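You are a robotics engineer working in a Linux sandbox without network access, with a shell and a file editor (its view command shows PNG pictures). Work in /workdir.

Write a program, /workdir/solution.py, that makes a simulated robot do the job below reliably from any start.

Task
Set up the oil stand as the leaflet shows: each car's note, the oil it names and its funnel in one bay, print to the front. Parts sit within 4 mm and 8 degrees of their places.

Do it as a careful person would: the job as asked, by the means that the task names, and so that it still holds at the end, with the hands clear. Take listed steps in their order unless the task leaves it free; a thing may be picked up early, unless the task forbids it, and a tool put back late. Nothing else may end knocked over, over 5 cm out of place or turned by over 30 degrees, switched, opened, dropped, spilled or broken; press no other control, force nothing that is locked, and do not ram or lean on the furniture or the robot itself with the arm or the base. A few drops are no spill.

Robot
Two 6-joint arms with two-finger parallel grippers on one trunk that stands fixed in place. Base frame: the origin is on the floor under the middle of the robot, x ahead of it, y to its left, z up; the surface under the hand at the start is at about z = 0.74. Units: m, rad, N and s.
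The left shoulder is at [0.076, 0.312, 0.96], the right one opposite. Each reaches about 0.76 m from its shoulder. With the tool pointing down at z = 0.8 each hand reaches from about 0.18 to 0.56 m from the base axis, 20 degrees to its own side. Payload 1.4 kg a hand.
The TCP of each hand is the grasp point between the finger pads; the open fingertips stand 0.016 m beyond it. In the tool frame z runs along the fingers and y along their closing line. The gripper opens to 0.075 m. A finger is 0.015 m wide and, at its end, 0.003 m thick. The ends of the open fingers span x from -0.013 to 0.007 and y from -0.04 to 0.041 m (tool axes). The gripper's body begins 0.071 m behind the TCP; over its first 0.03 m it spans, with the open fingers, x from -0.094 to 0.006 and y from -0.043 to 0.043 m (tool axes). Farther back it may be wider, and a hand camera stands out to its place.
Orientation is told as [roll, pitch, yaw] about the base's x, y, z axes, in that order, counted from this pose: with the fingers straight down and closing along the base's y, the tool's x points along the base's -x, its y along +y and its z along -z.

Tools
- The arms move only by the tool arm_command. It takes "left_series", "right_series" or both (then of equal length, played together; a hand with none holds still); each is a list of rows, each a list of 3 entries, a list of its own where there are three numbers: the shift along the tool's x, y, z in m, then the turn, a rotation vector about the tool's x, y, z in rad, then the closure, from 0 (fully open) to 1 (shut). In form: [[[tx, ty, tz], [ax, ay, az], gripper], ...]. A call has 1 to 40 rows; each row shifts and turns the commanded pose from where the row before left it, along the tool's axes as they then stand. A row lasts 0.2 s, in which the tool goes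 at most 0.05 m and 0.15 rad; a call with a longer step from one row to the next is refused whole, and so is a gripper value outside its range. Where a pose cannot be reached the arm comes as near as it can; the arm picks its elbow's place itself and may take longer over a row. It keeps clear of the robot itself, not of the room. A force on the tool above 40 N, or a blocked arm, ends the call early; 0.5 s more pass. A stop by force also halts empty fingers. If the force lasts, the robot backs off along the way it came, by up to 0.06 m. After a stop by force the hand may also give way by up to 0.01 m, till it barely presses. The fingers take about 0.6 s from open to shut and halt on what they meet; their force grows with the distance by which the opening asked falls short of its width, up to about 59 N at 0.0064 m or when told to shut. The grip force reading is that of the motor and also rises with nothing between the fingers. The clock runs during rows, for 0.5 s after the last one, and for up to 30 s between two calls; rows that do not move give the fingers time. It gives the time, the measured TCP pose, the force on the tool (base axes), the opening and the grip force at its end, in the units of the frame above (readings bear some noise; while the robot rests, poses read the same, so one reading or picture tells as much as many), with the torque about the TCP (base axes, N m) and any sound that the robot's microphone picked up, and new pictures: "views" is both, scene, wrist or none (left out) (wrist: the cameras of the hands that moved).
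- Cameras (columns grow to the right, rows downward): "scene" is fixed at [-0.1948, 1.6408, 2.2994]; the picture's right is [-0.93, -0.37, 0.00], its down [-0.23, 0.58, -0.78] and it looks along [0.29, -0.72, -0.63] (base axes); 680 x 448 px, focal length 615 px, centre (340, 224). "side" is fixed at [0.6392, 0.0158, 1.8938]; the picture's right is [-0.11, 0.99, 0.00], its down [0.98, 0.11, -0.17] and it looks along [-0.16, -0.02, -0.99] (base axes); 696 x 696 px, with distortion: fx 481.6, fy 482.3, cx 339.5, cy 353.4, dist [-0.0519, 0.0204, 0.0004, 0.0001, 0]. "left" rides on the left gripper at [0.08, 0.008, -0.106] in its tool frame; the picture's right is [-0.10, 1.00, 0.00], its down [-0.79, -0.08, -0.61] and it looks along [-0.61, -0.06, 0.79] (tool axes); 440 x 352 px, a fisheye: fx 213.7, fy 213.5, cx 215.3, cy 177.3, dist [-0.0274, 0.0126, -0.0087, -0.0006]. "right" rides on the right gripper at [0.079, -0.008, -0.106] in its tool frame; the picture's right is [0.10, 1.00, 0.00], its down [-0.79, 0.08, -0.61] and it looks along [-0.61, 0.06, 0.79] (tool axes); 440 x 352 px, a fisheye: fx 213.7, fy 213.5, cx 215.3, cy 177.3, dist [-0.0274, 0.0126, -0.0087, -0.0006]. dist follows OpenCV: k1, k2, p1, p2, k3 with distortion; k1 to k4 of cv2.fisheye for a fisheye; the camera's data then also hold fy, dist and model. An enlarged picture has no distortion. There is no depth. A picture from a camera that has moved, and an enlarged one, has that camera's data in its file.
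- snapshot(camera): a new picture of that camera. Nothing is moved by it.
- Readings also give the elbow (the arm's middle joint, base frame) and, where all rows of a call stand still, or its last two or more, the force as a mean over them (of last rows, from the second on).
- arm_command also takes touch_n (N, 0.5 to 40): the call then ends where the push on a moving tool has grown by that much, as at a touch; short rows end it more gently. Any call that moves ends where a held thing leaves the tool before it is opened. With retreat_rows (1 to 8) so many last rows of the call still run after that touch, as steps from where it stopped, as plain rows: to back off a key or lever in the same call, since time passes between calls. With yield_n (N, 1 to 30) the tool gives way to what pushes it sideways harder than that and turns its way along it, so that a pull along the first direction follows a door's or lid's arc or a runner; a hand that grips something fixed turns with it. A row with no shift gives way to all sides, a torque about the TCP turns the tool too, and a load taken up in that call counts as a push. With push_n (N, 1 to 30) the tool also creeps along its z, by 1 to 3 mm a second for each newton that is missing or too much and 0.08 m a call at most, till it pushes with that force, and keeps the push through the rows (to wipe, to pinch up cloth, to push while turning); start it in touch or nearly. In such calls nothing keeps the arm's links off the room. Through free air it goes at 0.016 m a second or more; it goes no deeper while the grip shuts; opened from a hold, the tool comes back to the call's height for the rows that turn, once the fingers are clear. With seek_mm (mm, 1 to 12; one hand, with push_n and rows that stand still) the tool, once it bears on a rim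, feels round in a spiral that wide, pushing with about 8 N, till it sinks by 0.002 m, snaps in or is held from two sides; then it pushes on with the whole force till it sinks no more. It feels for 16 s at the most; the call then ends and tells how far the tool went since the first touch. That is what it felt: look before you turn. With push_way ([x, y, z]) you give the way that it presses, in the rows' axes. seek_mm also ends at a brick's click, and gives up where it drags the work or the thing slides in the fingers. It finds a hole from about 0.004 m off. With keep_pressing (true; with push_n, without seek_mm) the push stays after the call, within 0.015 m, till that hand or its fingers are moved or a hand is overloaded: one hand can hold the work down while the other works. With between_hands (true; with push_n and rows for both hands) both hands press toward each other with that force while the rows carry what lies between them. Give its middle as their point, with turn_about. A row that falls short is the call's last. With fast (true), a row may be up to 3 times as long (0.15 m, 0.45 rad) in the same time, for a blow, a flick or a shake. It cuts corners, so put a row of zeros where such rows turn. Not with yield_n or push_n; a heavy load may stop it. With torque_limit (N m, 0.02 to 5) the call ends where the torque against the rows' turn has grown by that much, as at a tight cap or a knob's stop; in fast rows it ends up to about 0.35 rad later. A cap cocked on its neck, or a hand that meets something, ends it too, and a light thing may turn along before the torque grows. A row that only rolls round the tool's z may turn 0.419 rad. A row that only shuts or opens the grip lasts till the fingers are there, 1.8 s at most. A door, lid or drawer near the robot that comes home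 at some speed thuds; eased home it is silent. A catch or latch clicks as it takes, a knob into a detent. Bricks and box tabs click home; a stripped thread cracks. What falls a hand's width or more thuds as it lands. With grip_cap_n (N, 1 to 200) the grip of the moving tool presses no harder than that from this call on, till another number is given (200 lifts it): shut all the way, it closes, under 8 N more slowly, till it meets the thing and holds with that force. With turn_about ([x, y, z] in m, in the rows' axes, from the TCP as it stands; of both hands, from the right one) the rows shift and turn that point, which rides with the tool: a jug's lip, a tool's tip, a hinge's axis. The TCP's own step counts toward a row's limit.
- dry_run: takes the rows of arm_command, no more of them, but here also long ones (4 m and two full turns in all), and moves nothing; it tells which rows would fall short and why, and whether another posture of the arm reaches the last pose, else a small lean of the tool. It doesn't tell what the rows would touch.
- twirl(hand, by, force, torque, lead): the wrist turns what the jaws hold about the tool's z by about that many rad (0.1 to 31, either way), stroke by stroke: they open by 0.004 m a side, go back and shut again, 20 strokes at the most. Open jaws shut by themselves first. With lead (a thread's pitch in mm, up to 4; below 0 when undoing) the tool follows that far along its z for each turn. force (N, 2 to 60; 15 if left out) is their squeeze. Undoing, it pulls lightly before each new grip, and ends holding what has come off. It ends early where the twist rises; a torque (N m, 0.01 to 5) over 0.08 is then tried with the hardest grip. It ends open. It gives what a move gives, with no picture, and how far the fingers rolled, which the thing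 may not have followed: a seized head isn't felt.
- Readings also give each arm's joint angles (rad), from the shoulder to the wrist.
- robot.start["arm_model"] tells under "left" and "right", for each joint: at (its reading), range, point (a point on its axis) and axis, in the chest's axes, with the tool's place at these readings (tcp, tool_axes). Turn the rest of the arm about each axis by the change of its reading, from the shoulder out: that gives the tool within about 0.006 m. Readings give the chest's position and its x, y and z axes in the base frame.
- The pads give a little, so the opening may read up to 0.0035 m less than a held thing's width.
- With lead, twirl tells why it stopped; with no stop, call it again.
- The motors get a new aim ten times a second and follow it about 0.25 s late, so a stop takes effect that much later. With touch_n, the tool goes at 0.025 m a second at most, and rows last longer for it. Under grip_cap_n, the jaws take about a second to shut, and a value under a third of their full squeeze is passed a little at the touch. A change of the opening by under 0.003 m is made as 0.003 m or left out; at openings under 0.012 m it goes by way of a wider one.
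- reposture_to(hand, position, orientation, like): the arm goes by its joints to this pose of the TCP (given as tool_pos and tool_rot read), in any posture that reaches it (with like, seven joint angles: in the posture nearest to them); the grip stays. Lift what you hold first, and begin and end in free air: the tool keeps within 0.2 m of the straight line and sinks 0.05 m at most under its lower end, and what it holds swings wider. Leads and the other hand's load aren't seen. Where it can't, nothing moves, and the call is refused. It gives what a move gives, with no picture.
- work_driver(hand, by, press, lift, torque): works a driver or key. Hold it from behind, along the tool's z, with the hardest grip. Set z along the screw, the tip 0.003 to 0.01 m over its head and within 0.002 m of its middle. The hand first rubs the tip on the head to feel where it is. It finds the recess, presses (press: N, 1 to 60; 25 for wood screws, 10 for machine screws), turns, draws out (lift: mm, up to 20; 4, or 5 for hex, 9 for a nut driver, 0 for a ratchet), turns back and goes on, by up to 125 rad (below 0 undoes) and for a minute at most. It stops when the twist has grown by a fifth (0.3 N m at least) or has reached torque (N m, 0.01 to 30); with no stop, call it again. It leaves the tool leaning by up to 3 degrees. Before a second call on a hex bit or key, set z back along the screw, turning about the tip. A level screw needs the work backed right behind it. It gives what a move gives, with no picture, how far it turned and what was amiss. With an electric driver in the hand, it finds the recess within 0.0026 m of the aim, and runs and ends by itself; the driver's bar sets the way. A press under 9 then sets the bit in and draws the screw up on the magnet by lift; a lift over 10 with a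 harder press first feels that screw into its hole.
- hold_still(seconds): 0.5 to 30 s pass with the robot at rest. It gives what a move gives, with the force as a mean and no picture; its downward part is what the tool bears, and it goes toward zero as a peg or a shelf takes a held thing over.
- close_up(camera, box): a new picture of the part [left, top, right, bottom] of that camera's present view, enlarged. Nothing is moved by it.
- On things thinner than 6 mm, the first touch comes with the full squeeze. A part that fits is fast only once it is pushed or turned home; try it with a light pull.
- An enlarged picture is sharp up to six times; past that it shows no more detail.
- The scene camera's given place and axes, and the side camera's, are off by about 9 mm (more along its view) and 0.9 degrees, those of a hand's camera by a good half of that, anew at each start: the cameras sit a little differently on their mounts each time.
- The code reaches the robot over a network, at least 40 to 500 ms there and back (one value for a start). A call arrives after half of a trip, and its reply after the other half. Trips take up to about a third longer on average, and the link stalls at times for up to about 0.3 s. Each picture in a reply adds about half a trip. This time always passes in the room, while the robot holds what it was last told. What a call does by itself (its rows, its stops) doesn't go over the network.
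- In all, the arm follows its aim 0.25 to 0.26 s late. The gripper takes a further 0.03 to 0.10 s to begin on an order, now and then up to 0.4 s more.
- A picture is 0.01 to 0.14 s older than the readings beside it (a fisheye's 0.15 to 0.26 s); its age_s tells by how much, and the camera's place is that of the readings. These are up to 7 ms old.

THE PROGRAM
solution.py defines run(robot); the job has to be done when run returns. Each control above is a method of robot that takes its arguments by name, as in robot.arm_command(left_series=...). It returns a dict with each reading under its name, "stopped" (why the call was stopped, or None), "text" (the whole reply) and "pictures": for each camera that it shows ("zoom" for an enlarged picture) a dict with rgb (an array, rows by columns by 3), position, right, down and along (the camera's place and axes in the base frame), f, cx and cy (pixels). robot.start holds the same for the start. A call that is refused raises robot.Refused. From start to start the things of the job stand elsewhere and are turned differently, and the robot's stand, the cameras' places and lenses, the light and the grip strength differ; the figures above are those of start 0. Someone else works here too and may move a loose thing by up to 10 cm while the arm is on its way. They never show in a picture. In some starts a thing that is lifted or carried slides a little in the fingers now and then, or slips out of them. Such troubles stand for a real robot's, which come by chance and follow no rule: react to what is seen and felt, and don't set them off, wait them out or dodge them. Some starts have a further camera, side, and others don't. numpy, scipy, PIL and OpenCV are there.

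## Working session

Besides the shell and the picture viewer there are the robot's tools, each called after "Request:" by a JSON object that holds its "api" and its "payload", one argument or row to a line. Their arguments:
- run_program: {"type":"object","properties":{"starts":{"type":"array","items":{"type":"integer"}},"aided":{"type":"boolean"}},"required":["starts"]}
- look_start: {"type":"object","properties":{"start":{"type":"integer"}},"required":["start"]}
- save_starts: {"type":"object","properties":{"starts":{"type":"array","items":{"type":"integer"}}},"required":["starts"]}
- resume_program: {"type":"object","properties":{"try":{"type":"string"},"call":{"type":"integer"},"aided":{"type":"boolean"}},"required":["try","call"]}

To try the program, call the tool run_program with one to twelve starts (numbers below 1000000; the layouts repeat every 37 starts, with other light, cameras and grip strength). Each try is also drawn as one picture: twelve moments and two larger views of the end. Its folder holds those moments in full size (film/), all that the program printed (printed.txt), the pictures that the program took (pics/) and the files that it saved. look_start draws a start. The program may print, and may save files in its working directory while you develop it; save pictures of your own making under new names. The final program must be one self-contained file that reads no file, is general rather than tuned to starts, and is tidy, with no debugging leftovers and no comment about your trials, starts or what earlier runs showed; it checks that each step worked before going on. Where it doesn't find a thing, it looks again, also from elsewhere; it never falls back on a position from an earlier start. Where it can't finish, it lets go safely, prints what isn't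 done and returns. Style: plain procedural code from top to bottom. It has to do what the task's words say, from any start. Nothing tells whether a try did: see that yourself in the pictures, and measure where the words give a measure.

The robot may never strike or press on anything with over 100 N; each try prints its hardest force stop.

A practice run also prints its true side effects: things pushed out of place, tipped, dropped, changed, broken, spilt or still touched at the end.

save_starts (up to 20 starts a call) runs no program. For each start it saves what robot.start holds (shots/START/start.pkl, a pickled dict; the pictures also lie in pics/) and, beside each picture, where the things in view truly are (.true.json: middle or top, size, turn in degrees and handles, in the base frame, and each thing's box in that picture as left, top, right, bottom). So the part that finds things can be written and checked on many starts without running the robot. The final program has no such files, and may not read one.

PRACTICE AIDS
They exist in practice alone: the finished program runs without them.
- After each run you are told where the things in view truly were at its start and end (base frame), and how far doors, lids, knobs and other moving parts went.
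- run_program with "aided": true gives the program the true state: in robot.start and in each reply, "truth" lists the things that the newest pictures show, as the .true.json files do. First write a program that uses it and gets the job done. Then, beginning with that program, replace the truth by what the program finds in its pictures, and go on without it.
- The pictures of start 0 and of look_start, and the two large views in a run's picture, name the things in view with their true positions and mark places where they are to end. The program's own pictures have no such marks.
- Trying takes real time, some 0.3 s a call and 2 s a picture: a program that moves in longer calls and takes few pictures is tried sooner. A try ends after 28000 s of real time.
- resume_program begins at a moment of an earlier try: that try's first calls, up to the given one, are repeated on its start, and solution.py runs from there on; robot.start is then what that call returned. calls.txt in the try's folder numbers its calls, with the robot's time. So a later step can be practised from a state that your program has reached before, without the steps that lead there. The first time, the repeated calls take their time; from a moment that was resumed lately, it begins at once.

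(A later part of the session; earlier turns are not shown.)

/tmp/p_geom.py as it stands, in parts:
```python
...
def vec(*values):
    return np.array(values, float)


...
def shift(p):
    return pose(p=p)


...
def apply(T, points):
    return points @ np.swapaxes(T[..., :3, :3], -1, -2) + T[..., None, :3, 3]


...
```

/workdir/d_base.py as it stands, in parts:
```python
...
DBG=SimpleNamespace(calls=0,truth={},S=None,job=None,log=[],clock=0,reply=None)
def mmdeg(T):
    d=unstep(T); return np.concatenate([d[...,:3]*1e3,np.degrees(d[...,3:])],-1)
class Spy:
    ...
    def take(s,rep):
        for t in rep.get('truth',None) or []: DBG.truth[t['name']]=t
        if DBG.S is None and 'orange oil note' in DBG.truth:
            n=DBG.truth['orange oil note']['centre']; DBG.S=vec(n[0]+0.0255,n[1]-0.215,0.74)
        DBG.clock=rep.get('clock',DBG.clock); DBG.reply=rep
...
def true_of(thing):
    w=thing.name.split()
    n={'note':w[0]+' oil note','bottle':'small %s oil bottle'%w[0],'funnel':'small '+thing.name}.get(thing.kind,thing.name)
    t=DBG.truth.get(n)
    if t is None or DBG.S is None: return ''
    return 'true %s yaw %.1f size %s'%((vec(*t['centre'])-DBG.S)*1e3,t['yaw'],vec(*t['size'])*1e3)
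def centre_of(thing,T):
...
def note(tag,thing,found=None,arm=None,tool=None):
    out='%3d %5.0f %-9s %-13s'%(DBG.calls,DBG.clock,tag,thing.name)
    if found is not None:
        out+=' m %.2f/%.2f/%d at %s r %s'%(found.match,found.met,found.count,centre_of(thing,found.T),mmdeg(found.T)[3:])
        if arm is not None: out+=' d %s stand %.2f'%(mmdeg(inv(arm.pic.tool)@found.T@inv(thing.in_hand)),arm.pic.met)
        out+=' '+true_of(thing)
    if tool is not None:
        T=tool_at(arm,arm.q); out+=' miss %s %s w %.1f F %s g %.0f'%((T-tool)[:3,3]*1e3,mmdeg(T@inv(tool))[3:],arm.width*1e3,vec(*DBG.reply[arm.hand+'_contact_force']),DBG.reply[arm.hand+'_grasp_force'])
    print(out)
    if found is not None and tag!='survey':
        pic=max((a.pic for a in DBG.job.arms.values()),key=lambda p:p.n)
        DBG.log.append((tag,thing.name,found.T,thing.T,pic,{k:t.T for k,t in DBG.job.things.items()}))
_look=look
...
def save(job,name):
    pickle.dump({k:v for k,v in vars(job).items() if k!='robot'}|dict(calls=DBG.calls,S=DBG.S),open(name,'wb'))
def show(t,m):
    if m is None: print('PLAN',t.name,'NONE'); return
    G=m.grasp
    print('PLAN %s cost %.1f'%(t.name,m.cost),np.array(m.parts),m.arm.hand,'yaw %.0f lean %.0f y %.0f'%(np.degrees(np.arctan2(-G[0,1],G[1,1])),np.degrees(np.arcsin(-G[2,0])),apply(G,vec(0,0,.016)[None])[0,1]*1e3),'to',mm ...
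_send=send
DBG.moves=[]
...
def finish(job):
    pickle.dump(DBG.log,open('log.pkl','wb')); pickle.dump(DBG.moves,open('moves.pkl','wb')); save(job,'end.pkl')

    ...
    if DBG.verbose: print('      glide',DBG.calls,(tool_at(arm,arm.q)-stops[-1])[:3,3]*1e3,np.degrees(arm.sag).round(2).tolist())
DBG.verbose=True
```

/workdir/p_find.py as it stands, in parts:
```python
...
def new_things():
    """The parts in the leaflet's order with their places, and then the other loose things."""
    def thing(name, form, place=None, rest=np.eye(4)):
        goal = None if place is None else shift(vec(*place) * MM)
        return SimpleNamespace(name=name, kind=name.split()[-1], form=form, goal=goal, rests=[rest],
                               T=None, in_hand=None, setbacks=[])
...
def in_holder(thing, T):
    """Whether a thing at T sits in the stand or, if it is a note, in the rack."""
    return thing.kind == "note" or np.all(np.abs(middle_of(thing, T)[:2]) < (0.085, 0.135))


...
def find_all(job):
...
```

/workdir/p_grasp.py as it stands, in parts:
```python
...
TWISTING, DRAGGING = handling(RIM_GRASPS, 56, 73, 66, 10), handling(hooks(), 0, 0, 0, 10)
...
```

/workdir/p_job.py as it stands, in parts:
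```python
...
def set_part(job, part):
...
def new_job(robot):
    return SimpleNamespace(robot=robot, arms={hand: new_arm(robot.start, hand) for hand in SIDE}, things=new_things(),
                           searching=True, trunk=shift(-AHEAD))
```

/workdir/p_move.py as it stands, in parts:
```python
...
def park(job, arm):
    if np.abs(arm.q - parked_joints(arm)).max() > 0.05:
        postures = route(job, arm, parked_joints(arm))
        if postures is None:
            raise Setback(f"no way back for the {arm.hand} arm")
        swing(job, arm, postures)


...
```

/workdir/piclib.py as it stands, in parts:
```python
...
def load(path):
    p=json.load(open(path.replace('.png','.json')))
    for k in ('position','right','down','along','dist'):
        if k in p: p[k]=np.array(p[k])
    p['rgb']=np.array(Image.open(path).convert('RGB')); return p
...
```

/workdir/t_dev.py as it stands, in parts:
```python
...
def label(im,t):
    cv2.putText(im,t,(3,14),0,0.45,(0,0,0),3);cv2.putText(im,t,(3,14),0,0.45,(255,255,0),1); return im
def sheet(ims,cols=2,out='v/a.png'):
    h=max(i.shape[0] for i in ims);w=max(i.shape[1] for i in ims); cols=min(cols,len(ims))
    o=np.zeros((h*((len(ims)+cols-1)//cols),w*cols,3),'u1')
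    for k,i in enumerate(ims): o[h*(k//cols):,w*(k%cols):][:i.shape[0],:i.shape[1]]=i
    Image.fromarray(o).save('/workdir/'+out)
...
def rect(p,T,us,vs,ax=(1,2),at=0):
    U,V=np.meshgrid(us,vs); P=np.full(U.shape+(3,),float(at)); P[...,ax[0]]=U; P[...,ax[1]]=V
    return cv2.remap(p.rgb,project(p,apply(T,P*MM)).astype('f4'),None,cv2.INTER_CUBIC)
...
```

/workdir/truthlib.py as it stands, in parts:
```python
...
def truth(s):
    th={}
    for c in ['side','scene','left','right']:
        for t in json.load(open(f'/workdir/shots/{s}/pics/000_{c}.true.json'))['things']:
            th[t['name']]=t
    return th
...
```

```bash
cd /workdir && cat v/e.txt v/o.txt | sort -n
```

```text
0 drt:set/r2.1 fur:set/l2.2 orf:set/r2.2 orf:twist/l0.2 grb:stop/r4.1 blf:set/r2.6 blf:twist/r1.0 grf:set/r1.7 grb:set/l0.4 blb:stop/l3.7 blb:set/r0.5 grb:set/r1.2 orn:set/l0.7 bln:set/l1.7 grn:set/l2.7 41s
1 grb:stop/l4.4 drt:set/l0.4 fur:drag/r1.0 fur:set/l0.4 orf:set/r2.1 orf:twist/l0.1 blf:set/r1.3 blf:twist/r0.2 grf:set/r1.5 grf:twist/r0.2 grb:set/l0.4 blb:set/l0.4 grb:set/r0.4 orn:set/l0.5 bln:set/l1.9 grn:set/l2.6 41s
2 drt:set/l1.7 fur:set/l0.5 blb:stop/l3.8 orf:set/r2.2 orf:twist/l0.2 blf:set/r1.9 blf:twist/r0.4 grf:set/r1.9 grb:set/r1.0 blb:set/r0.4 grb:set/r0.7 orn:set/l0.9 bln:set/l1.7 grn:set/l2.6 27s
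3 drt:set/l0.3 fur:drag/l0.6 fur:set/l0.3 orf:set/r2.2 orf:twist/l0.1 blf:set/r1.3 blf:twist/l0.1 grf:set/r2.5 grf:twist/l0.2 grb:stop/l3.7 grb:set/l0.4 blb:set/l0.5 grb:stop/l4.2 grb:set/r0.4 orn:set/l0.4 bln:set/l2.6 grn:set/l2.8 54s
4 drt:set/l1.7 fur:set/l1.7 orf:set/r2.2 orf:twist/l0.2 blf:set/r1.9 blf:twist/r0.4 grb:stop/r4.2 grf:set/r1.9 grb:set/l0.6 blb:set/l0.5 grb:set/r0.4 orn:set/l0.9 bln:set/l1.7 grn:set/l2.6 42s
5 blb:stop/l3.9 drt:set/l1.5 fur:set/l2.3 orf:set/r2.2 orf:twist/l0.2 blf:set/r1.8 blf:twist/r0.5 grf:set/r3.7 grb:set/l0.6 blb:set/l0.4 grb:stop/r3.9 grb:set/r0.4 orn:set/l0.5 bln:set/l1.9 grn:set/l2.6 36s
6 drt:set/l1.8 fur:set/l1.6 grb:stop/l3.8 orf:set/r2.3 orf:twist/l0.2 blf:set/r2.6 blf:twist/r1.0 grf:set/r3.2 grf:twist/r0.3 grb:set/l0.4 blb:stop/l3.7 blb:set/l0.4 grb:set/r0.7 orn:set/l0.5 bln:set/l1.8 grn:set/l2.9 37s
7 drt:set/l0.6 fur:drag/r0.6 fur:set/l0.2 orf:set/r2.1 orf:twist/l0.1 blf:set/r1.4 blf:twist/r0.1 grf:set/r2.0 grb:set/l2.2 blb:set/l0.8 grb:set/r0.5 orn:set/l1.2 bln:set/l1.7 grn:set/l2.6 40s
8 drt:stop/l4.4 drt:set/l0.6 fur:set/l5.0 orf:set/r2.1 orf:twist/l0.1 blf:set/linf grf:set/r2.0 grb:set/l0.6 blb:set/r1.3 grb:stop/r3.6 grb:set/r0.4 orn:set/l1.2 bln:set/l1.7 grn:set/l2.6 53s
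9 drt:set/l2.7 fur:set/l1.7 grb:stop/l4.0 orf:set/r2.3 orf:twist/l0.2 blf:set/r2.6 blf:twist/r1.0 grf:set/r3.2 grf:twist/r0.3 grb:set/l0.4 blb:set/l0.4 grb:set/r0.4 orn:set/l0.5 bln:set/l1.8 grn:set/l2.9 29s
10 drt:set/r1.9 fur:set/r1.6 orf:set/r2.3 orf:twist/l0.3 blf:set/r2.7 blf:twist/r1.0 grf:set/r3.6 grb:set/l0.5 blb:set/l0.5 grb:set/r0.8 orn:set/l1.5 bln:set/l1.7 grn:set/l2.6 29s
11 drt:set/l2.5 fur:set/l2.1 orf:set/r2.3 orf:twist/l0.2 blf:set/r2.6 blf:twist/r1.0 grf:set/r3.2 grf:twist/r0.3 grb:set/l1.0 blb:set/l0.4 grb:stop/r4.6 grb:set/l0.6 orn:set/l0.5 bln:set/l1.8 grn:set/l2.9 28s
12 drt:set/r3.9 fur:set/r2.1 blb:stop/l3.9 orf:set/r2.2 orf:twist/l0.2 blf:set/r2.6 blf:twist/r1.0 grf:set/r1.7 grb:stop/l3.9 grb:set/l0.4 blb:set/l0.4 grb:stop/r4.3 grb:set/r0.4 orn:set/l0.7 bln:set/l1.7 grn:set/l2.7 37s
13 grb:stop/l3.9 drt:set/l0.5 fur:set/l1.1 orf:set/r2.3 orf:twist/l0.1 blf:set/r1.3 blf:twist/r0.2 grf:set/r1.5 grf:twist/r0.2 grb:set/l0.4 blb:set/l0.6 grb:set/r0.5 orn:set/l0.5 bln:set/l1.9 grn:set/l2.6 31s
14 drt:set/l1.9 fur:set/l0.5 orf:set/r2.4 orf:twist/l0.2 blf:set/linf grb:stop/r4.3 grf:set/r1.9 grb:set/l0.4 blb:set/l0.9 grb:set/r0.4 orn:set/l0.9 bln:set/l1.7 grn:set/l2.6 37s
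15 grb:stop/l4.5 drt:set/l0.9 fur:set/l0.6 orf:set/r2.2 orf:twist/l0.2 blf:set/r1.8 blf:twist/r0.5 grf:set/r3.7 grb:set/l0.4 blb:set/l0.7 grb:stop/r4.8 grb:set/r0.5 orn:set/l0.5 bln:set/l1.9 grn:set/l2.6 33s
16 blb:stop/l3.8 drt:set/l0.3 fur:drag/l1.7 fur:set/l1.1 orf:set/r2.3 orf:twist/l0.1 blf:set/r1.3 blf:twist/l0.1 grf:set/r2.5 grf:twist/l0.2 grb:set/l0.4 blb:set/l0.4 grb:set/r0.7 orn:set/l0.4 bln:set/l2.6 grn:set/l2.8 67s
17 drt:set/l0.4 fur:set/l0.3 orf:set/r2.1 orf:twist/l0.1 blf:set/r1.3 blf:twist/r0.2 grf:set/r1.5 grf:twist/r0.2 grb:set/l0.8 blb:set/l0.4 grb:set/r1.2 orn:set/l0.5 bln:set/l1.9 grn:set/l2.6 33s
18 drt:set/l1.8 fur:set/l1.6 grb:stop/l4.2 orf:set/r2.3 orf:twist/l0.2 blf:set/r2.6 blf:twist/r1.0 grf:set/r3.2 grf:twist/r0.3 grb:set/l0.4 blb:set/l2.9 grb:set/r2.3 orn:set/l0.5 bln:set/l1.8 grn:set/l2.9 31s
19 drt:set/r2.9 fur:set/l1.6 orf:set/r2.3 orf:twist/l0.2 blf:set/r2.6 blf:twist/r1.0 grf:set/r3.2 grf:twist/r0.3 grb:set/l2.1 blb:set/l0.6 grb:set/r2.1 orn:set/l0.5 bln:set/l1.8 grn:set/l2.9 26s
20 drt:set/l1.7 fur:set/r0.5 orf:set/r2.2 orf:twist/l0.2 blf:set/r1.9 blf:twist/r0.4 grf:set/r1.9 grb:set/l0.4 blb:stop/r5.0 blb:set/r0.5 grb:set/r0.7 orn:set/l0.9 bln:set/l1.7 grn:set/l2.6 29s
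21 drt:set/l0.4 fur:set/l1.2 orf:set/r2.1 orf:twist/l0.1 blf:set/r1.3 blf:twist/r0.2 grf:set/r1.5 grf:twist/r0.2 grb:set/l0.6 blb:set/l0.6 grb:set/r0.6 orn:set/l0.5 bln:set/l1.9 grn:set/l2.6 35s
22 drt:set/l0.5 fur:set/l1.6 orf:set/r2.1 orf:twist/l0.1 blf:set/r1.3 blf:twist/r0.2 grf:set/r1.5 grf:twist/r0.2 grb:set/l0.5 blb:set/l0.4 grb:set/r0.5 orn:set/l0.5 bln:set/l1.9 grn:set/l2.6 44s
23 drt:set/l1.8 fur:set/l1.4 grb:stop/l3.9 orf:set/r2.4 orf:twist/l0.2 blf:set/r2.7 blf:twist/r1.5 grf:set/r3.7 grb:set/l0.6 blb:set/l0.5 grb:set/l0.4 orn:set/l0.5 bln:set/l2.1 grn:set/l3.3 36s
24 grb:stop/l4.3 grb:stop/r4.2 drt:set/l0.4 fur:drag/r1.6 fur:set/l0.8 orf:set/r2.1 orf:twist/l0.1 blf:set/r1.3 blf:twist/r0.2 grf:set/r1.5 grf:twist/r0.2 grb:set/l0.4 blb:set/l0.5 grb:set/r0.5 orn:set/l0.5 bln:set/l1.9 grn:set/l2.6 60s
25 grb:stop/l4.5 drt:set/l0.4 fur:set/l1.6 orf:set/r2.1 orf:twist/l0.1 blf:set/r3.7 blf:twist/r0.2 grf:set/r2.5 grf:twist/r0.2 grb:set/l0.4 blb:set/l1.8 grb:stop/r3.6 grb:set/l0.4 orn:set/l0.5 bln:set/l1.9 grn:set/l2.6 52s
26 drt:set/l1.7 fur:set/l0.5 orf:set/r2.2 orf:twist/l0.2 blb:stop/l4.2 blf:set/r1.9 blf:twist/r0.4 grf:set/r1.9 grb:set/l1.1 blb:set/r0.4 grb:stop/r3.8 grb:set/r0.4 orn:set/l0.9 bln:set/l1.7 grn:set/l2.6 39s
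27 grb:stop/l4.5 drt:set/l0.3 fur:drag/l0.6 fur:set/l0.3 orf:set/r2.2 orf:twist/l0.1 blf:set/r1.3 blf:twist/l0.1 grf:set/r2.5 grf:twist/l0.2 grb:set/l0.5 blb:set/l2.0 grb:set/l0.4 orn:set/l0.4 bln:set/l2.6 grn:set/l2.8 53s
29 drt:set/l0.4 fur:drag/r0.4 fur:set/l0.2 orf:set/r2.1 orf:twist/l0.1 blf:set/r1.3 blf:twist/r0.2 grf:set/r1.5 grf:twist/r0.2 grb:set/l3.2 blb:set/l1.5 grb:stop/r3.7 grb:set/l0.4 orn:set/l0.5 bln:set/l1.9 grn:set/l2.6 47s
```

```bash
cd /workdir && sleep 100; cat v/e.txt v/o.txt | sort -n | tail -8 | cut -c1-250; python - <<'E'
s=open('/workdir/d_base.py').read()
i=s.index('def show(t,m)'); j=s.index('_send=send')
s=s[:i]+'''def show(m):
    G=m.grasp; t=m.thing
    k='twist' if m.hold is TWISTING else 'drag' if m.hold is DRAGGING else 'stop' if not in_holder(t,m.target) else 'set'
    print('PLAN call %d %s %s cost %.1f'%(DBG.calls,t.name,k,m.cost),m.arm.hand,'yaw %.0f lean %.0f y %.0f'%(np.degrees(np.arctan2(-G[0,1],G[1,1])),np.degrees(np.arcsin(-G[2,0])),apply(G,vec(0,0,.016)[None])[0,1]*1e3),'to',mmdeg(m.target))
    DBG.states[DBG.calls]=pickle.dumps(slim(DBG.job))
DBG.states={}
def slim(job):
    d={k:v for k,v in vars(job).items() if k not in('robot','pics','move')}
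    d['things']={k:SimpleNamespace(**{**vars(t),'form':None,'setbacks':[]}) for k,t in job.things.items()}
    return d|dict(calls=DBG.calls,S=DBG.S)
def restore(job,path,call):
    d=pickle.loads(pickle.load(open(path,'rb'))[call]); DBG.S=d.pop('S'); DBG.calls=d.pop('calls')
    for k,t in d['things'].items(): t.form=job.things[k].form
    vars(job).update(d)
'''+s[j:]
s=s.replace("save(job,'end.pkl')","pickle.dump(DBG.states,open('states.pkl','wb')); pickle.dump(getattr(job,'pics',None),open('survey_pics.pkl','wb'))")
s=s.replace("DBG.verbose=True","DBG.verbose=False")
s=s.replace("""'true %s yaw %.1f size %s'%((vec(*t['centre'])-DBG.S)*1e3,t['yaw'],vec(*t['size'])*1e3)""","""'true %s yaw %.0f tilt %s%s'%((vec(*t['centre'])-DBG.S)*1e3,t['yaw'],t.get('tilt',0),'' if t['at']>=DBG.calls-1 else ' OLD')""")
s=s.replace("DBG.truth[t['name']]=t","DBG.truth[t['name']]=dict(t,at=DBG.calls)")
s=s.replace("""    if found is not None and tag!='survey':""","""    if found is not None:""")
s=s.replace("""DBG.log.append((tag,thing.name,found.T,thing.T,pic,{k:t.T for k,t in DBG.job.things.items()}))""","""DBG.log.append((tag,thing.name,found.T,thing.T,pic,{k:t.T for k,t in DBG.job.things.items()},true_of(thing)))""")
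open('/workdir/d_base.py','w').write(s)
E
cat > d_a.py <<'E'
def run(robot):
    job=DBG.job=new_job(Spy(robot))
    try:
        find_all(job)
        for t in job.things.values():
            if t.goal is not None: set_part(job,t)
        for a in job.arms.values(): park(job,a)
    except Exception: traceback.print_exc(file=sys.stdout)
    finish(job)
    print('.\n'*1)
E
./mk sol d_base.py d_a.py
```

```text
27 grb:stop/l4.5 drt:set/l0.3 fur:drag/l0.6 fur:set/l0.3 orf:set/r2.2 orf:twist/l0.1 blf:set/r1.3 blf:twist/l0.1 grf:set/r2.5 grf:twist/l0.2 grb:set/l0.5 blb:set/l2.0 grb:set/l0.4 orn:set/l0.4 bln:set/l2.6 grn:set/l2.8 53s
28 drt:set/l0.4 fur:set/r1.5 orf:set/r2.1 orf:twist/l0.1 blf:set/r1.3 blf:twist/r0.2 grf:set/r1.5 grf:twist/r0.2 grb:set/l0.4 blb:set/r0.4 grb:stop/r3.7 grb:set/l0.4 orn:set/l0.5 bln:set/l1.9 grn:set/l2.6 39s
29 drt:set/l0.4 fur:drag/r0.4 fur:set/l0.2 orf:set/r2.1 orf:twist/l0.1 blf:set/r1.3 blf:twist/r0.2 grf:set/r1.5 grf:twist/r0.2 grb:set/l3.2 blb:set/l1.5 grb:stop/r3.7 grb:set/l0.4 orn:set/l0.5 bln:set/l1.9 grn:set/l2.6 47s
30 drt:set/l0.6 fur:set/l0.7 orf:set/r2.2 orf:twist/l0.2 blf:set/r1.7 blf:twist/r0.8 grf:set/r1.9 grf:twist/r0.2 grb:stop/l3.9 grb:set/l0.4 blb:set/l0.4 grb:stop/r4.0 grb:set/r0.5 orn:set/l0.4 bln:set/l2.3 grn:set/l2.8 42s
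31 grb:stop/l4.3 drt:set/l0.4 fur:set/l0.7 orf:set/r2.1 orf:twist/l0.1 blf:set/r1.3 blf:twist/r0.2 grf:set/r1.5 grf:twist/r0.2 grb:set/l0.4 blb:set/l0.5 grb:set/r0.4 orn:set/l0.5 bln:set/l1.9 grn:set/l2.6 52s
32 drt:set/l2.4 fur:set/l1.6 blb:stop/l3.9 orf:set/r2.3 orf:twist/l0.2 blf:set/r5.3 blf:twist/r3.1 blf:twist/l0.3 grf:set/r3.2 grf:twist/r0.3 grb:set/l0.4 blb:set/l0.4 grb:set/r0.6 orn:set/l0.5 bln:set/l1.8 grn:set/l2.9 32s
33 blb:stop/l3.8 drt:set/l0.4 fur:drag/r2.3 fur:set/l1.3 orf:set/r2.3 orf:twist/l0.1 blf:set/r1.3 blf:twist/r0.2 grf:set/r1.5 grf:twist/r0.2 grb:set/l0.6 blb:set/l0.4 grb:set/r1.2 orn:set/l0.5 bln:set/l1.9 grn:set/l2.6 50s
35 drt:set/r1.7 fur:set/l0.5 orf:set/r2.2 orf:twist/l0.2 blf:set/r1.9 blf:twist/r0.4 grf:set/r1.9 grb:set/l0.6 blb:set/l0.5 grb:stop/r3.8 grb:set/r0.4 orn:set/l0.9 bln:set/l1.7 grn:set/l2.6 27s
```

Request:
{"api": "run_program", "payload": {
  "starts": [17],
  "aided": true
}}

```text
start 17: the program ran to its end; ended at 752 s after 203 calls; force stops 0; side effects: stand funnel orange is still touched; picture: runs/021_start17/film.png
truly, at the start (base frame, m): drip tray middle [0.313, 0.047, 0.749], turned -87.0 degrees; funnel rail middle [0.24, 0.057, 0.746], turned -89.0 degrees; orange oil note middle [0.41, 0.265, 0.768], turned -90.0 degrees; small grey oil bottle middle [0.32, 0.25, 0.813], turned 128.0 degrees; small orange funnel middle [0.445, -0.182, 0.76], turned 33.0 degrees; blue oil note middle [0.368, 0.265, 0.768], turned -90.0 degrees; small blue oil bottle middle [0.584, 0.224, 0.813], turned -74.0 degrees; small blue funnel middle [0.53, -0.182, 0.76], turned 33.0 degrees; green oil note middle [0.452, 0.265, 0.768], turned -90.0 degrees; small green oil bottle middle [0.635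, -0.309, 0.813], turned 5.0 degrees; small green funnel middle [0.35, -0.182, 0.76], turned 147.0 degrees; measuring glass middle [0.285, -0.396, 0.782], turned -90.0 degrees; measuring glass middle [0.22, -0.396, 0.782], turned -90.0 degrees; green flow cup middle [0.359, -0.396, 0.771], turned -90.0 degrees; measuring glass middle [0.285, -0.328, 0.782], turned -90.0 degrees; dial thermometer middle [0.287, -0.609, 0.791], turned -90.0 degrees
truly, at the end (base frame, m): drip tray middle [0.484, 0.049, 0.759], turned -90.0 degrees; funnel rail middle [0.485, 0.05, 0.854], turned -90.0 degrees; orange oil note middle [0.41, 0.265, 0.768], turned -90.0 degrees; small grey oil bottle middle [0.32, 0.25, 0.813], turned 128.0 degrees; small orange funnel middle [0.447, -0.182, 0.783], turned 33.0 degrees; blue oil note middle [0.368, 0.265, 0.768], turned -90.0 degrees; small blue oil bottle middle [0.584, 0.224, 0.813], turned -74.0 degrees; small blue funnel middle [0.53, -0.182, 0.76], turned 33.0 degrees; green oil note middle [0.452, 0.265, 0.768], turned -90.0 degrees; small green oil bottle middle [0.635, -0.309, 0.813], turned 5.0 degrees; small green funnel middle [0.35, -0.182, 0.76], turned 147.0 degrees; red flow cup middle [0.427, -0.328, 0.771], turned -90.0 degrees; orange flow cup middle [0.359, -0.328, 0.771], turned -90.0 degrees; blue flow cup middle [0.427, -0.396, 0.771], turned -90.0 degrees; green flow cup middle [0.359, -0.396, 0.771], turned -90.0 degrees; measuring glass middle [0.285, -0.328, 0.782], turned -90.0 degrees
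truly, parts that move: spray bottle trigger turns from 0 (shut) to 20 (open) degrees: -0 at the start, -0 to -0 on the way, -0 at the end
m 0.81/0.89/106 at [ 48.5   2.5 152.7] r [0.2 0.3 0.4] d [-0.   0.   0.1  0.2 -0.  -0.1] stand 0.61 true [ 48.5   1.  153. ] yaw -90 tilt 0
179   681 hover     funnel rail   miss [-0.3 -0.6 -1.3] [ 0.  -0.1 -0. ] w 39.1 F [-1.  -0.4 -0.5] g 45
180   682 in hand   funnel rail   m 0.90/0.92/106 at [ 50.1   1.1 134.2] r [ 1.  -0.2 -0.1] d [ 1.2 -0.1  2.2  0.1  0.9  0.1] stand 0.65 true [ 50.5   1.  135. ] yaw -90 tilt 1
182   687 hover     funnel rail   miss [-0.2 -0.2  0.1] [ 0.  -0.1 -0.1] w 39.1 F [-3.2  1.4 -1.5] g 44
183   689 down      funnel rail   miss [-0.4  1.2 17.5] [-0.1  0.2  0. ] w 39.1 F [ 0.5  0.1 -1.1] g 44
184   690 down      funnel rail   miss [-0.4 -0.4 12.3] [-0.1  0.  -0. ] w 39.1 F [-0.9  0.7 -1.1] g 44
185   692 down      funnel rail   miss [-0.  -0.5  8.9] [-0.1 -0.1 -0. ] w 39.1 F [ 0.1 -0.2 -1.7] g 44
186   693 down      funnel rail   miss [ 0.3  0.5 -0.3] [-0.1 -0.1  0.1] w 39.1 F [-0.6  0.3  0.7] g 44
190   699 find      funnel rail   m 0.94/0.94/142 at [ 49.4   0.7 113.8] r [-0.1  0.9  0.1] true [ 49.5  -0.  114. ] yaw -90 tilt 0
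194   722 find      funnel rail   m 0.90/0.90/325 at [ 49.6   0.7 114.1] r [ 0.1 -1.   0.1] true [ 49.5  -0.  114. ] yaw -90 tilt 0
PLAN call 194 orange funnel set cost 2.2 right yaw 100 lean 85 y 12 to [ 49.5  78.   33.    0.    0.  -60. ]
198   741 pre-grasp orange funnel m 0.45/0.85/78 at [   9.7 -237.8   31.2] r [  19.2 -107.5  127.7] true [   9.5 -232.    20. ] yaw 33 tilt 81
201   748 gripped   orange funnel miss [-1.6 -0.9 -2.7] [0.2 0.3 0.3] w 53.3 F [ 0.6 -0.2 -0.7] g 10
203   751 in hand   orange funnel m 0.37/0.89/60 at [   9.9 -237.5   51.3] r [  18.7 -108.2  126.7] d [-0.6  0.1  0.3 -0.1  0.9  0.8] stand 0.00 true [  11.5 -232.    43. ] yaw 33 tilt 81
Traceback (most recent call last):
  File "solution.py", line 1535, in run
    if t.goal is not None: set_part(job,t)
                           ~~~~~~~~^^^^^^^
  File "solution.py", line 1451, in set_part
    carry_out(job, move)
    ~~~~~~~~~^^^^^^^^^^^
  File "solution.py", line 1429, in carry_out
    place(job, arm, hold, move.target)
    ~~~~~^^^^^^^^^^^^^^^^^^^^^^^^^^^^^
  File "solution.py", line 1402, in place
    travel(job, arm, joints_for(arm, shift(height * Z) @ target @ inv(thing.in_hand))[0])
    ~~~~~~^^^^^^^^^^^^^^^^^^^^^^^^^^^^^^^^^^^^^^^^^^^^^^^^^^^^^^^^^^^^^^^^^^^^^^^^^^^^^^^
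  File "solution.py", line 854, in travel
    raise Setback(f"no free way for the {arm.hand} arm")
<run_path>.Setback: no free way for the right arm
.
```

```bash
cd /workdir && cut -c1-200 runs/021_start17/printed.txt | head -90
```

```text
 27    82 find      grey bottle   m 0.53/0.53/1089 at [-115.   200.2   73.1] r [  -0.    -0.  -140.8] true [-115.5  200.    73. ] yaw 128 tilt 0
 27    82 find      blue bottle   m 0.62/0.62/1366 at [149.1 174.8  72.9] r [-0.   0.  19.4] true [148.5 174.   73. ] yaw -74 tilt 0
 27    82 find      green bottle  m 0.66/0.67/818 at [ 200.9 -359.6   72.9] r [-0.   0.  95.1] true [ 199.5 -359.    73. ] yaw 5 tilt 0
 27    82 find      red bottle    m 0.56/0.67/681 at [209.5 262.4  72.9] r [-0.  -0.  -1.4] true [209.5 262.   73. ] yaw -90 tilt 0 OLD
 27    82 find      orange funnel m 0.53/0.69/1036 at [  11.2 -235.2   31.1] r [  -2.2  115.3 -136. ] true [   9.5 -232.    20. ] yaw 33 tilt 81
 27    82 find      blue funnel   m 0.73/0.73/988 at [  96.  -235.7   31.1] r [  -2.4  115.1 -135.9] true [  94.5 -232.    20. ] yaw 33 tilt 81
 27    82 find      green funnel  m 0.70/0.80/1021 at [ -86.9 -235.8   31.1] r [  -2.4 -115.2  136. ] true [ -85.5 -232.    20. ] yaw 147 tilt 81
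 27    82 find      note rack     m 0.67/0.73/563 at [-25.9 215.    7. ] r [  -0.    -0.  -179.7] 
 27    82 find      funnel rail   m 0.83/0.83/1718 at [-195.2    7.6    6.1] r [  -0.     0.  -178.7] true [-195.5    7.     6. ] yaw -89 tilt 0
 27    82 find      drip tray     m 0.65/0.65/1153 at [-121.9   -4.     8.9] r [ 0.  -0.   2.2] true [-122.5   -3.     9. ] yaw -87 tilt 0
PLAN call 27 drip tray set cost 0.5 left yaw -90 lean 5 y -11 to [49.5  0.  10.4  0.   0.   0. ]
 31   126 pre-grasp drip tray     m 0.85/0.85/76 at [-122.6   -4.     9. ] r [ 0.  -0.   2.5] true [-122.5   -3.     9. ] yaw -87 tilt 0
 34   132 gripped   drip tray     miss [-0.   0.7 -1.8] [0.3 0.  0.1] w 2.6 F [-0.7  0.  -0.5] g 38
 36   135 in hand   drip tray     m 0.56/0.90/48 at [-123.6   -5.4   30.7] r [-1.3  0.   2.2] d [-1.8 -0.7 -2.5 -0.  -1.2 -0. ] stand 0.77 true [-124.5   -4.    30. ] yaw -88 tilt 0
 38   143 in hand   drip tray     m 0.65/0.81/49 at [46.3 -0.8 57.2] r [0.2 1.3 0.1] d [ 0.5  0.2 -0.4  0.8  0.  -0.3] stand 0.72 true [46.5 -0.  56. ] yaw -90 tilt 1
 39   145 hover     drip tray     miss [-0.4 -0.7  0.1] [-0.1 -0.2  0.2] w 2.6 F [-1.2 -0.1 -0.7] g 38
 40   146 in hand   drip tray     m 0.61/0.80/48 at [49.2 -0.5 45.2] r [-0.5  0.1  0.1] d [-1.  -0.3 -1.   0.2 -0.4  0.2] stand 0.71 true [49.5  1.  43. ] yaw -90 tilt 1
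 43   153 hover     drip tray     miss [-0.3 -0.4  1.3] [-0.   0.1 -0. ] w 2.6 F [-3.3  2.6 -1.6] g 38
 44   155 down      drip tray     miss [ 1.8 -0.1 22.4] [-0.2 -0.1  0.1] w 2.6 F [-0.2  0.3 -1.7] g 38
 45   156 down      drip tray     miss [ 1.1  0.8 17.4] [-0.1 -0.2  0.1] w 2.6 F [ 2.1 -0.3 -1.3] g 38
 46   158 down      drip tray     miss [ 1.5 -0.1 13.6] [-0.3 -0.4  0.1] w 2.6 F [-0.8  0.4 -1.6] g 38
 47   159 down      drip tray     miss [ 0.8 -0.7  8.1] [-0.1 -0.1 -0. ] w 2.6 F [-3.   2.1 -1.1] g 38
 48   161 down      drip tray     miss [ 4.2 -0.9  6. ] [-0.5 -0.9  0.1] w 2.6 F [-0.3  0.7  1.6] g 38
 49   162 down      drip tray     miss [ 4.2 -2.   6.7] [-0.6 -0.8  0.1] w 2.6 F [ 0.1 -0.7  2.4] g 38
 51   174 rubbed    drip tray     miss [ 4.5 -0.8  7.2] [-0.2 -0.8 -0.2] w 2.6 F [ 0.6 -0.7 -1. ] g 38
 52   175 down      drip tray     miss [ 4.6 -1.9  5.9] [-0.5 -1.3 -0.2] w 2.6 F [ 2.8 -2.2  1.9] g 38
 54   188 rubbed    drip tray     miss [ 5.9 -1.6  6.5] [-0.3 -1.1 -0.1] w 2.6 F [ 0.8 -0.6 -0.1] g 38
 55   189 down      drip tray     miss [ 5.2 -2.4  5.9] [-0.5 -1.3 -0.1] w 2.6 F [ 0.6 -0.2  1.5] g 38
 57   204 rubbed    drip tray     miss [ 6.1 -2.   6.5] [-0.3 -1.  -0.2] w 2.6 F [-0.6  0.6 -0.2] g 38
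 58   206 down      drip tray     miss [ 4.9 -2.2  4.9] [-0.4 -1.2 -0.1] w 2.6 F [-3.8  3.5  1.8] g 38
 60   222 rubbed    drip tray     miss [ 6.7 -2.1  5.9] [-0.2 -1.5 -0.3] w 2.6 F [ 2.  -0.9  1. ] g 37
 61   224 down      drip tray     miss [ 7.2 -2.1  5.7] [-0.6 -1.6 -0.1] w 2.6 F [ 1.  -0.8  0.9] g 38
 64   243 rubbed    drip tray     miss [ 6.6 -0.6  6. ] [-0.3 -1.5 -0.1] w 2.6 F [ 0.8 -0.7  0.1] g 38
 66   258 rubbed    drip tray     miss [ 5.4 -0.9  5.8] [-0.3 -1.2 -0.1] w 2.6 F [-1.5  1.1  0.6] g 38
 70   265 find      drip tray     m 0.86/0.86/66 at [56.8 -0.1 26.7] r [-1.4 -1.2  0.2] true [57.5  1.  22. ] yaw -90 tilt 8
 74   288 find      drip tray     m 0.91/0.91/171 at [57.4  0.8 24.7] r [-0.  -5.6  0.3] true [57.5  1.  22. ] yaw -90 tilt 8
PLAN call 74 drip tray set cost 0.7 left yaw -90 lean 5 y -11 to [49.5  0.  10.4  0.   0.   0. ]
 79   318 pre-grasp drip tray     m 0.84/0.84/77 at [56.8  0.9 26.7] r [-1.4 -5.9  0. ] true [57.5  1.  22. ] yaw -90 tilt 8
 82   324 gripped   drip tray     miss [ 3.  -2.2 -0.5] [-0.4 -0.3  0.2] w 2.3 F [ 0.3 -0.8  1.8] g 37
 84   328 in hand   drip tray     m 0.59/0.71/50 at [52.2  2.2 56. ] r [-1.5 -3.6 -0. ] d [ 0.3 -0.2  1.7  1.3 -0.3 -0.5] stand 0.70 true [52.5  5.  53. ] yaw -90 tilt 4
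 86   331 in hand   drip tray     m 0.69/0.83/50 at [49.8 -0.4 59.1] r [ 0.5  0.3 -0.1] d [-0.4 -0.4  0.4  0.7  0.6  0.3] stand 0.71 true [50.5  3.  56. ] yaw -90 tilt 2
 88   336 hover     drip tray     miss [-0.3 -0.1  0.1] [-0.2  0.   0. ] w 2.3 F [ 0.8 -0.9 -0.7] g 36
 89   337 in hand   drip tray     m 0.74/0.89/51 at [49.2 -0.4 44.5] r [-0.3  0.1 -0. ] d [-0.9 -0.1 -0.2  0.1 -0.2  0.1] stand 0.73 true [49.5  4.  42. ] yaw -90 tilt 1
 93   346 hover     drip tray     miss [0.6 0.9 0.9] [ 0.1 -0.2  0. ] w 2.3 F [ 1.3 -1.  -1.6] g 36
 94   347 down      drip tray     miss [-0.7 -0.2 19. ] [-0.4  0.1  0. ] w 2.3 F [ 1.7 -0.6 -2.5] g 36
 95   349 down      drip tray     miss [-0.4 -0.5 14.2] [-0.1  0.1 -0.1] w 2.3 F [-0.4  0.2 -1.4] g 37
 96   350 down      drip tray     miss [0.3 1.4 9.4] [-0.1  0.1  0.2] w 2.3 F [-0.5  0.  -0.3] g 37
 97   352 down      drip tray     miss [-0.3 -0.5  4.3] [-0.1  0.   0. ] w 2.3 F [0.6 0.1 3.5] g 37
 98   353 down      drip tray     miss [0.5 0.5 4.3] [-0.1 -0.1  0.2] w 2.3 F [-2.3  1.2  3.5] g 37
100   363 rubbed    drip tray     miss [ 0.9 -1.7  5.1] [-0.5 -0.2 -0.1] w 2.3 F [ 0.8 -0.4  0.5] g 36
101   364 down      drip tray     miss [2.2 0.2 4.7] [-0.3 -0.3  0.1] w 2.3 F [ 1.6 -1.4  0.8] g 37
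103   376 rubbed    drip tray     miss [ 1.3 -2.   2.7] [-0.5 -0.2 -0.1] w 2.3 F [ 0.8 -1.6  0.3] g 36
104   378 down      drip tray     miss [ 0.7 -1.6  1.6] [-0.3 -0.1 -0.1] w 2.3 F [-1.1  2.1 -0.1] g 36
106   392 rubbed    drip tray     miss [ 0.4 -1.7  1.9] [-0.3  0.2 -0.1] w 2.3 F [ 0.8 -0.5  0.3] g 37
110   398 find      drip tray     m 0.92/0.92/67 at [50.4 -1.9 22.6] r [-1.2 -0.  -0.1] true [50.5  1.  19. ] yaw -90 tilt 0
113   413 find      drip tray     m 0.81/0.81/173 at [51.3  1.3 20.1] r [ 0.6 -6.3  0.2] true [50.5  1.  19. ] yaw -90 tilt 0
PLAN call 113 drip tray set cost 1.7 left yaw -90 lean 15 y -31 to [49.5  0.  11.7  0.  -3.   0. ]
117   433 pre-grasp drip tray     m 0.97/0.97/73 at [51.5  7.6 22.8] r [-1.2 -2.3  0.2] true [50.5  1.  19. ] yaw -90 tilt 0
120   440 gripped   drip tray     miss [-1.1 -1.9  0.1] [0.1 0.4 0.1] w 2.2 F [-0.2  0.1  0.1] g 36
122   443 in hand   drip tray     m 0.79/0.90/50 at [49.9  6.7 53.4] r [-2.3 -2.5  1.1] d [ 0.7  1.1  2.9 -1.5 -1.2 -0.6] stand 0.64 true [49.5  3.  52. ] yaw -90 tilt 3
124   447 in hand   drip tray     m 0.78/0.89/51 at [55.5 -2.8 67.8] r [-0.2 -5.  -0.1] d [-0.4 -0.6  1.  -0.2  0.7  0.4] stand 0.66 true [55.5 -7.  66. ] yaw -90 tilt 5
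128   456 hover     drip tray     miss [ 1.5 -0.1 -0.6] [-0.5 -0.7  0.1] w 2.3 F [ 2.8 -1.6 -2.8] g 36
129   458 in hand   drip tray     m 0.79/0.97/48 at [48.2 -0.6 46.4] r [-1.  -2.8 -0.8] d [-3.4  2.1 -2.3  0.5 -1.   0.6] stand 0.66 true [47.5 -3.  42. ] yaw -90 tilt 4
133   467 hover     drip tray     miss [-3.1  1.9 -5. ] [ 0.8  0.8 -0. ] w 2.3 F [-2.4  1.7 -1.2] g 37
134   469 down      drip tray     miss [-0.7  2.3 16.7] [-0.   0.2  0.3] w 2.3 F [-3.3  0.6 -0.9] g 37
135   470 down      drip tray     miss [-1.5  0.1 14.8] [ 0.3  0.5 -0.1] w 2.2 F [-1.3  1.1 -1. ] g 36
137   487 rubbed    drip tray     miss [0.2 0.  9.6] [-0.1  0.   0. ] w 2.2 F [-0.7  0.5 -0.4] g 36
138   489 down      drip tray     miss [ 0.2 -0.   5.4] [-0.1  0.   0.1] w 2.2 F [-1.1  2.9  1.5] g 36
139   491 down      drip tray     miss [0.2 0.  5.1] [-0.1  0.1  0.1] w 2.2 F [-0.1 -0.1  2.5] g 36
142   512 rubbed    drip tray     miss [ 1.1 -1.6  5.7] [-0.5 -0.1  0.1] w 2.2 F [-0.6 -0.6 -0.5] g 36
143   513 down      drip tray     miss [ 0.4 -0.7  5.7] [-0.5 -0.3  0.1] w 2.2 F [ 3.  -2.1  2.6] g 36
146   538 rubbed    drip tray     miss [0.3 0.8 2.6] [0.2 0.1 0.1] w 2.2 F [ 0.4  0.2 -1. ] g 36
147   540 down      drip tray     miss [0.3 1.1 2.9] [-0.2 -0.3  0. ] w 2.2 F [ 2.4 -1.5  1.2] g 36
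151   571 rubbed    drip tray     miss [1.  0.8 2.2] [ 0.1 -0.3  0.1] w 2.2 F [ 0.   0.6 -0.4] g 36
152   573 down      drip tray     miss [0.7 1.  1.1] [ 0.1 -0.2  0.1] w 2.2 F [-0.5  1.  -0.4] g 37
156   601 rubbed    drip tray     miss [0.1 0.5 3.2] [-0.2 -0.4  0. ] w 2.2 F [-3.   1.8 -1.6] g 36
160   607 find      drip tray     m 0.99/0.99/62 at [49.9  0.5 25.4] r [-1.  -2.7  0.4] true [48.5 -1.  19. ] yaw -90 tilt 0
163   632 find      drip tray     m 0.70/0.70/151 at [48.4 -2.2 21. ] r [ 0.2 -2.5 -0.1] true [48.5 -1.  19. ] yaw -90 tilt 0
PLAN call 163 funnel rail set cost 0.3 left yaw -90 lean 30 y -1 to [ 49.5   0.  108.4   0.    0.    0. ]
167   654 pre-grasp funnel rail   m 0.94/0.94/146 at [-194.     6.6    6. ] r [0.  0.  1.1] true [-195.5    7.     6. ] yaw -89 tilt 0
171   662 gripped   funnel rail   miss [-0.7  0.1 -0.6] [ 0.1  0.1 -0.1] w 39.3 F [-0.2  1.4  0.3] g 45
173   665 in hand   funnel rail   m 0.92/0.92/106 at [-194.5    8.1   25.7] r [0.6 1.2 1.4] d [-0.6  0.1  0.9  0.5 -0.2 -0.6] stand 0.72 true [-195.5    9.    26. ] yaw -89 tilt 1
175   673 in hand   funnel rail   m 0.81/0.89/106 at [ 48.5   2.5 152.7] r [0.2 0.3 0.4] d [-0.   0.   0.1  0.2 -0.  -0.1] stand 0.61 true [ 48.5   1.  153. ] yaw -90 tilt 0
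179   681 hover     funnel rail   miss [-0.3 -0.6 -1.3] [ 0.  -0.1 -0. ] w 39.1 F [-1.  -0.4 -0.5] g 45
180   682 in hand   funnel rail   m 0.90/0.92/106 at [ 50.1   1.1 134.2] r [ 1.  -0.2 -0.1] d [ 1.2 -0.1  2.2  0.1  0.9  0.1] stand 0.65 true [ 50.5   1.  135. ] yaw -90 tilt 1
182   687 hover     funnel rail   miss [-0.2 -0.2  0.1] [ 0.  -0.1 -0.1] w 39.1 F [-3.2  1.4 -1.5] g 44
183   689 down      funnel rail   miss [-0.4  1.2 17.5] [-0.1  0.2  0. ] w 39.1 F [ 0.5  0.1 -1.1] g 44
184   690 down      funnel rail   miss [-0.4 -0.4 12.3] [-0.1  0.  -0. ] w 39.1 F [-0.9  0.7 -1.1] g 44
185   692 down      funnel rail   miss [-0.  -0.5  8.9] [-0.1 -0.1 -0. ] w 39.1 F [ 0.1 -0.2 -1.7] g 44
186   693 down      funnel rail   miss [ 0.3  0.5 -0.3] [-0.1 -0.1  0.1] w 39.1 F [-0.6  0.3  0.7] g 44
```

```bash
cd /workdir && cat > t4.py <<'E'
ims=[]; TH=new_things()
L=pickle.load(open(f'runs/021_start17/log.pkl','rb'))
for tag,name,T,T0,pic,_,tr in L:
    if name=='drip tray' and pic.n in (31,110,113,117,160,163):
        T={31:T,110:shift([.0505,.001,.0104]),160:shift([.0485,-.001,.0104])}[31 if pic.n==31 else 110 if pic.n<120 else 160]
        ys=np.arange(-115,115,.25); xs=np.arange(-35,35,.25)
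        im=rect(pic,T,xs,ys,(0,1),17.8).copy()
        for x in (-24.5,-22.5,22.5,24.5): im[::12,int((x+35)*4)]=(255,0,0)
        for y in (-102.5,-100.5,100.5,102.5): im[int((y+115)*4),::12]=(255,0,0)
        ims.append(label(im,f'{tag} {pic.n}'))
sheet(ims,6)
E
./mk t4.py
```

```text
(no output)
```

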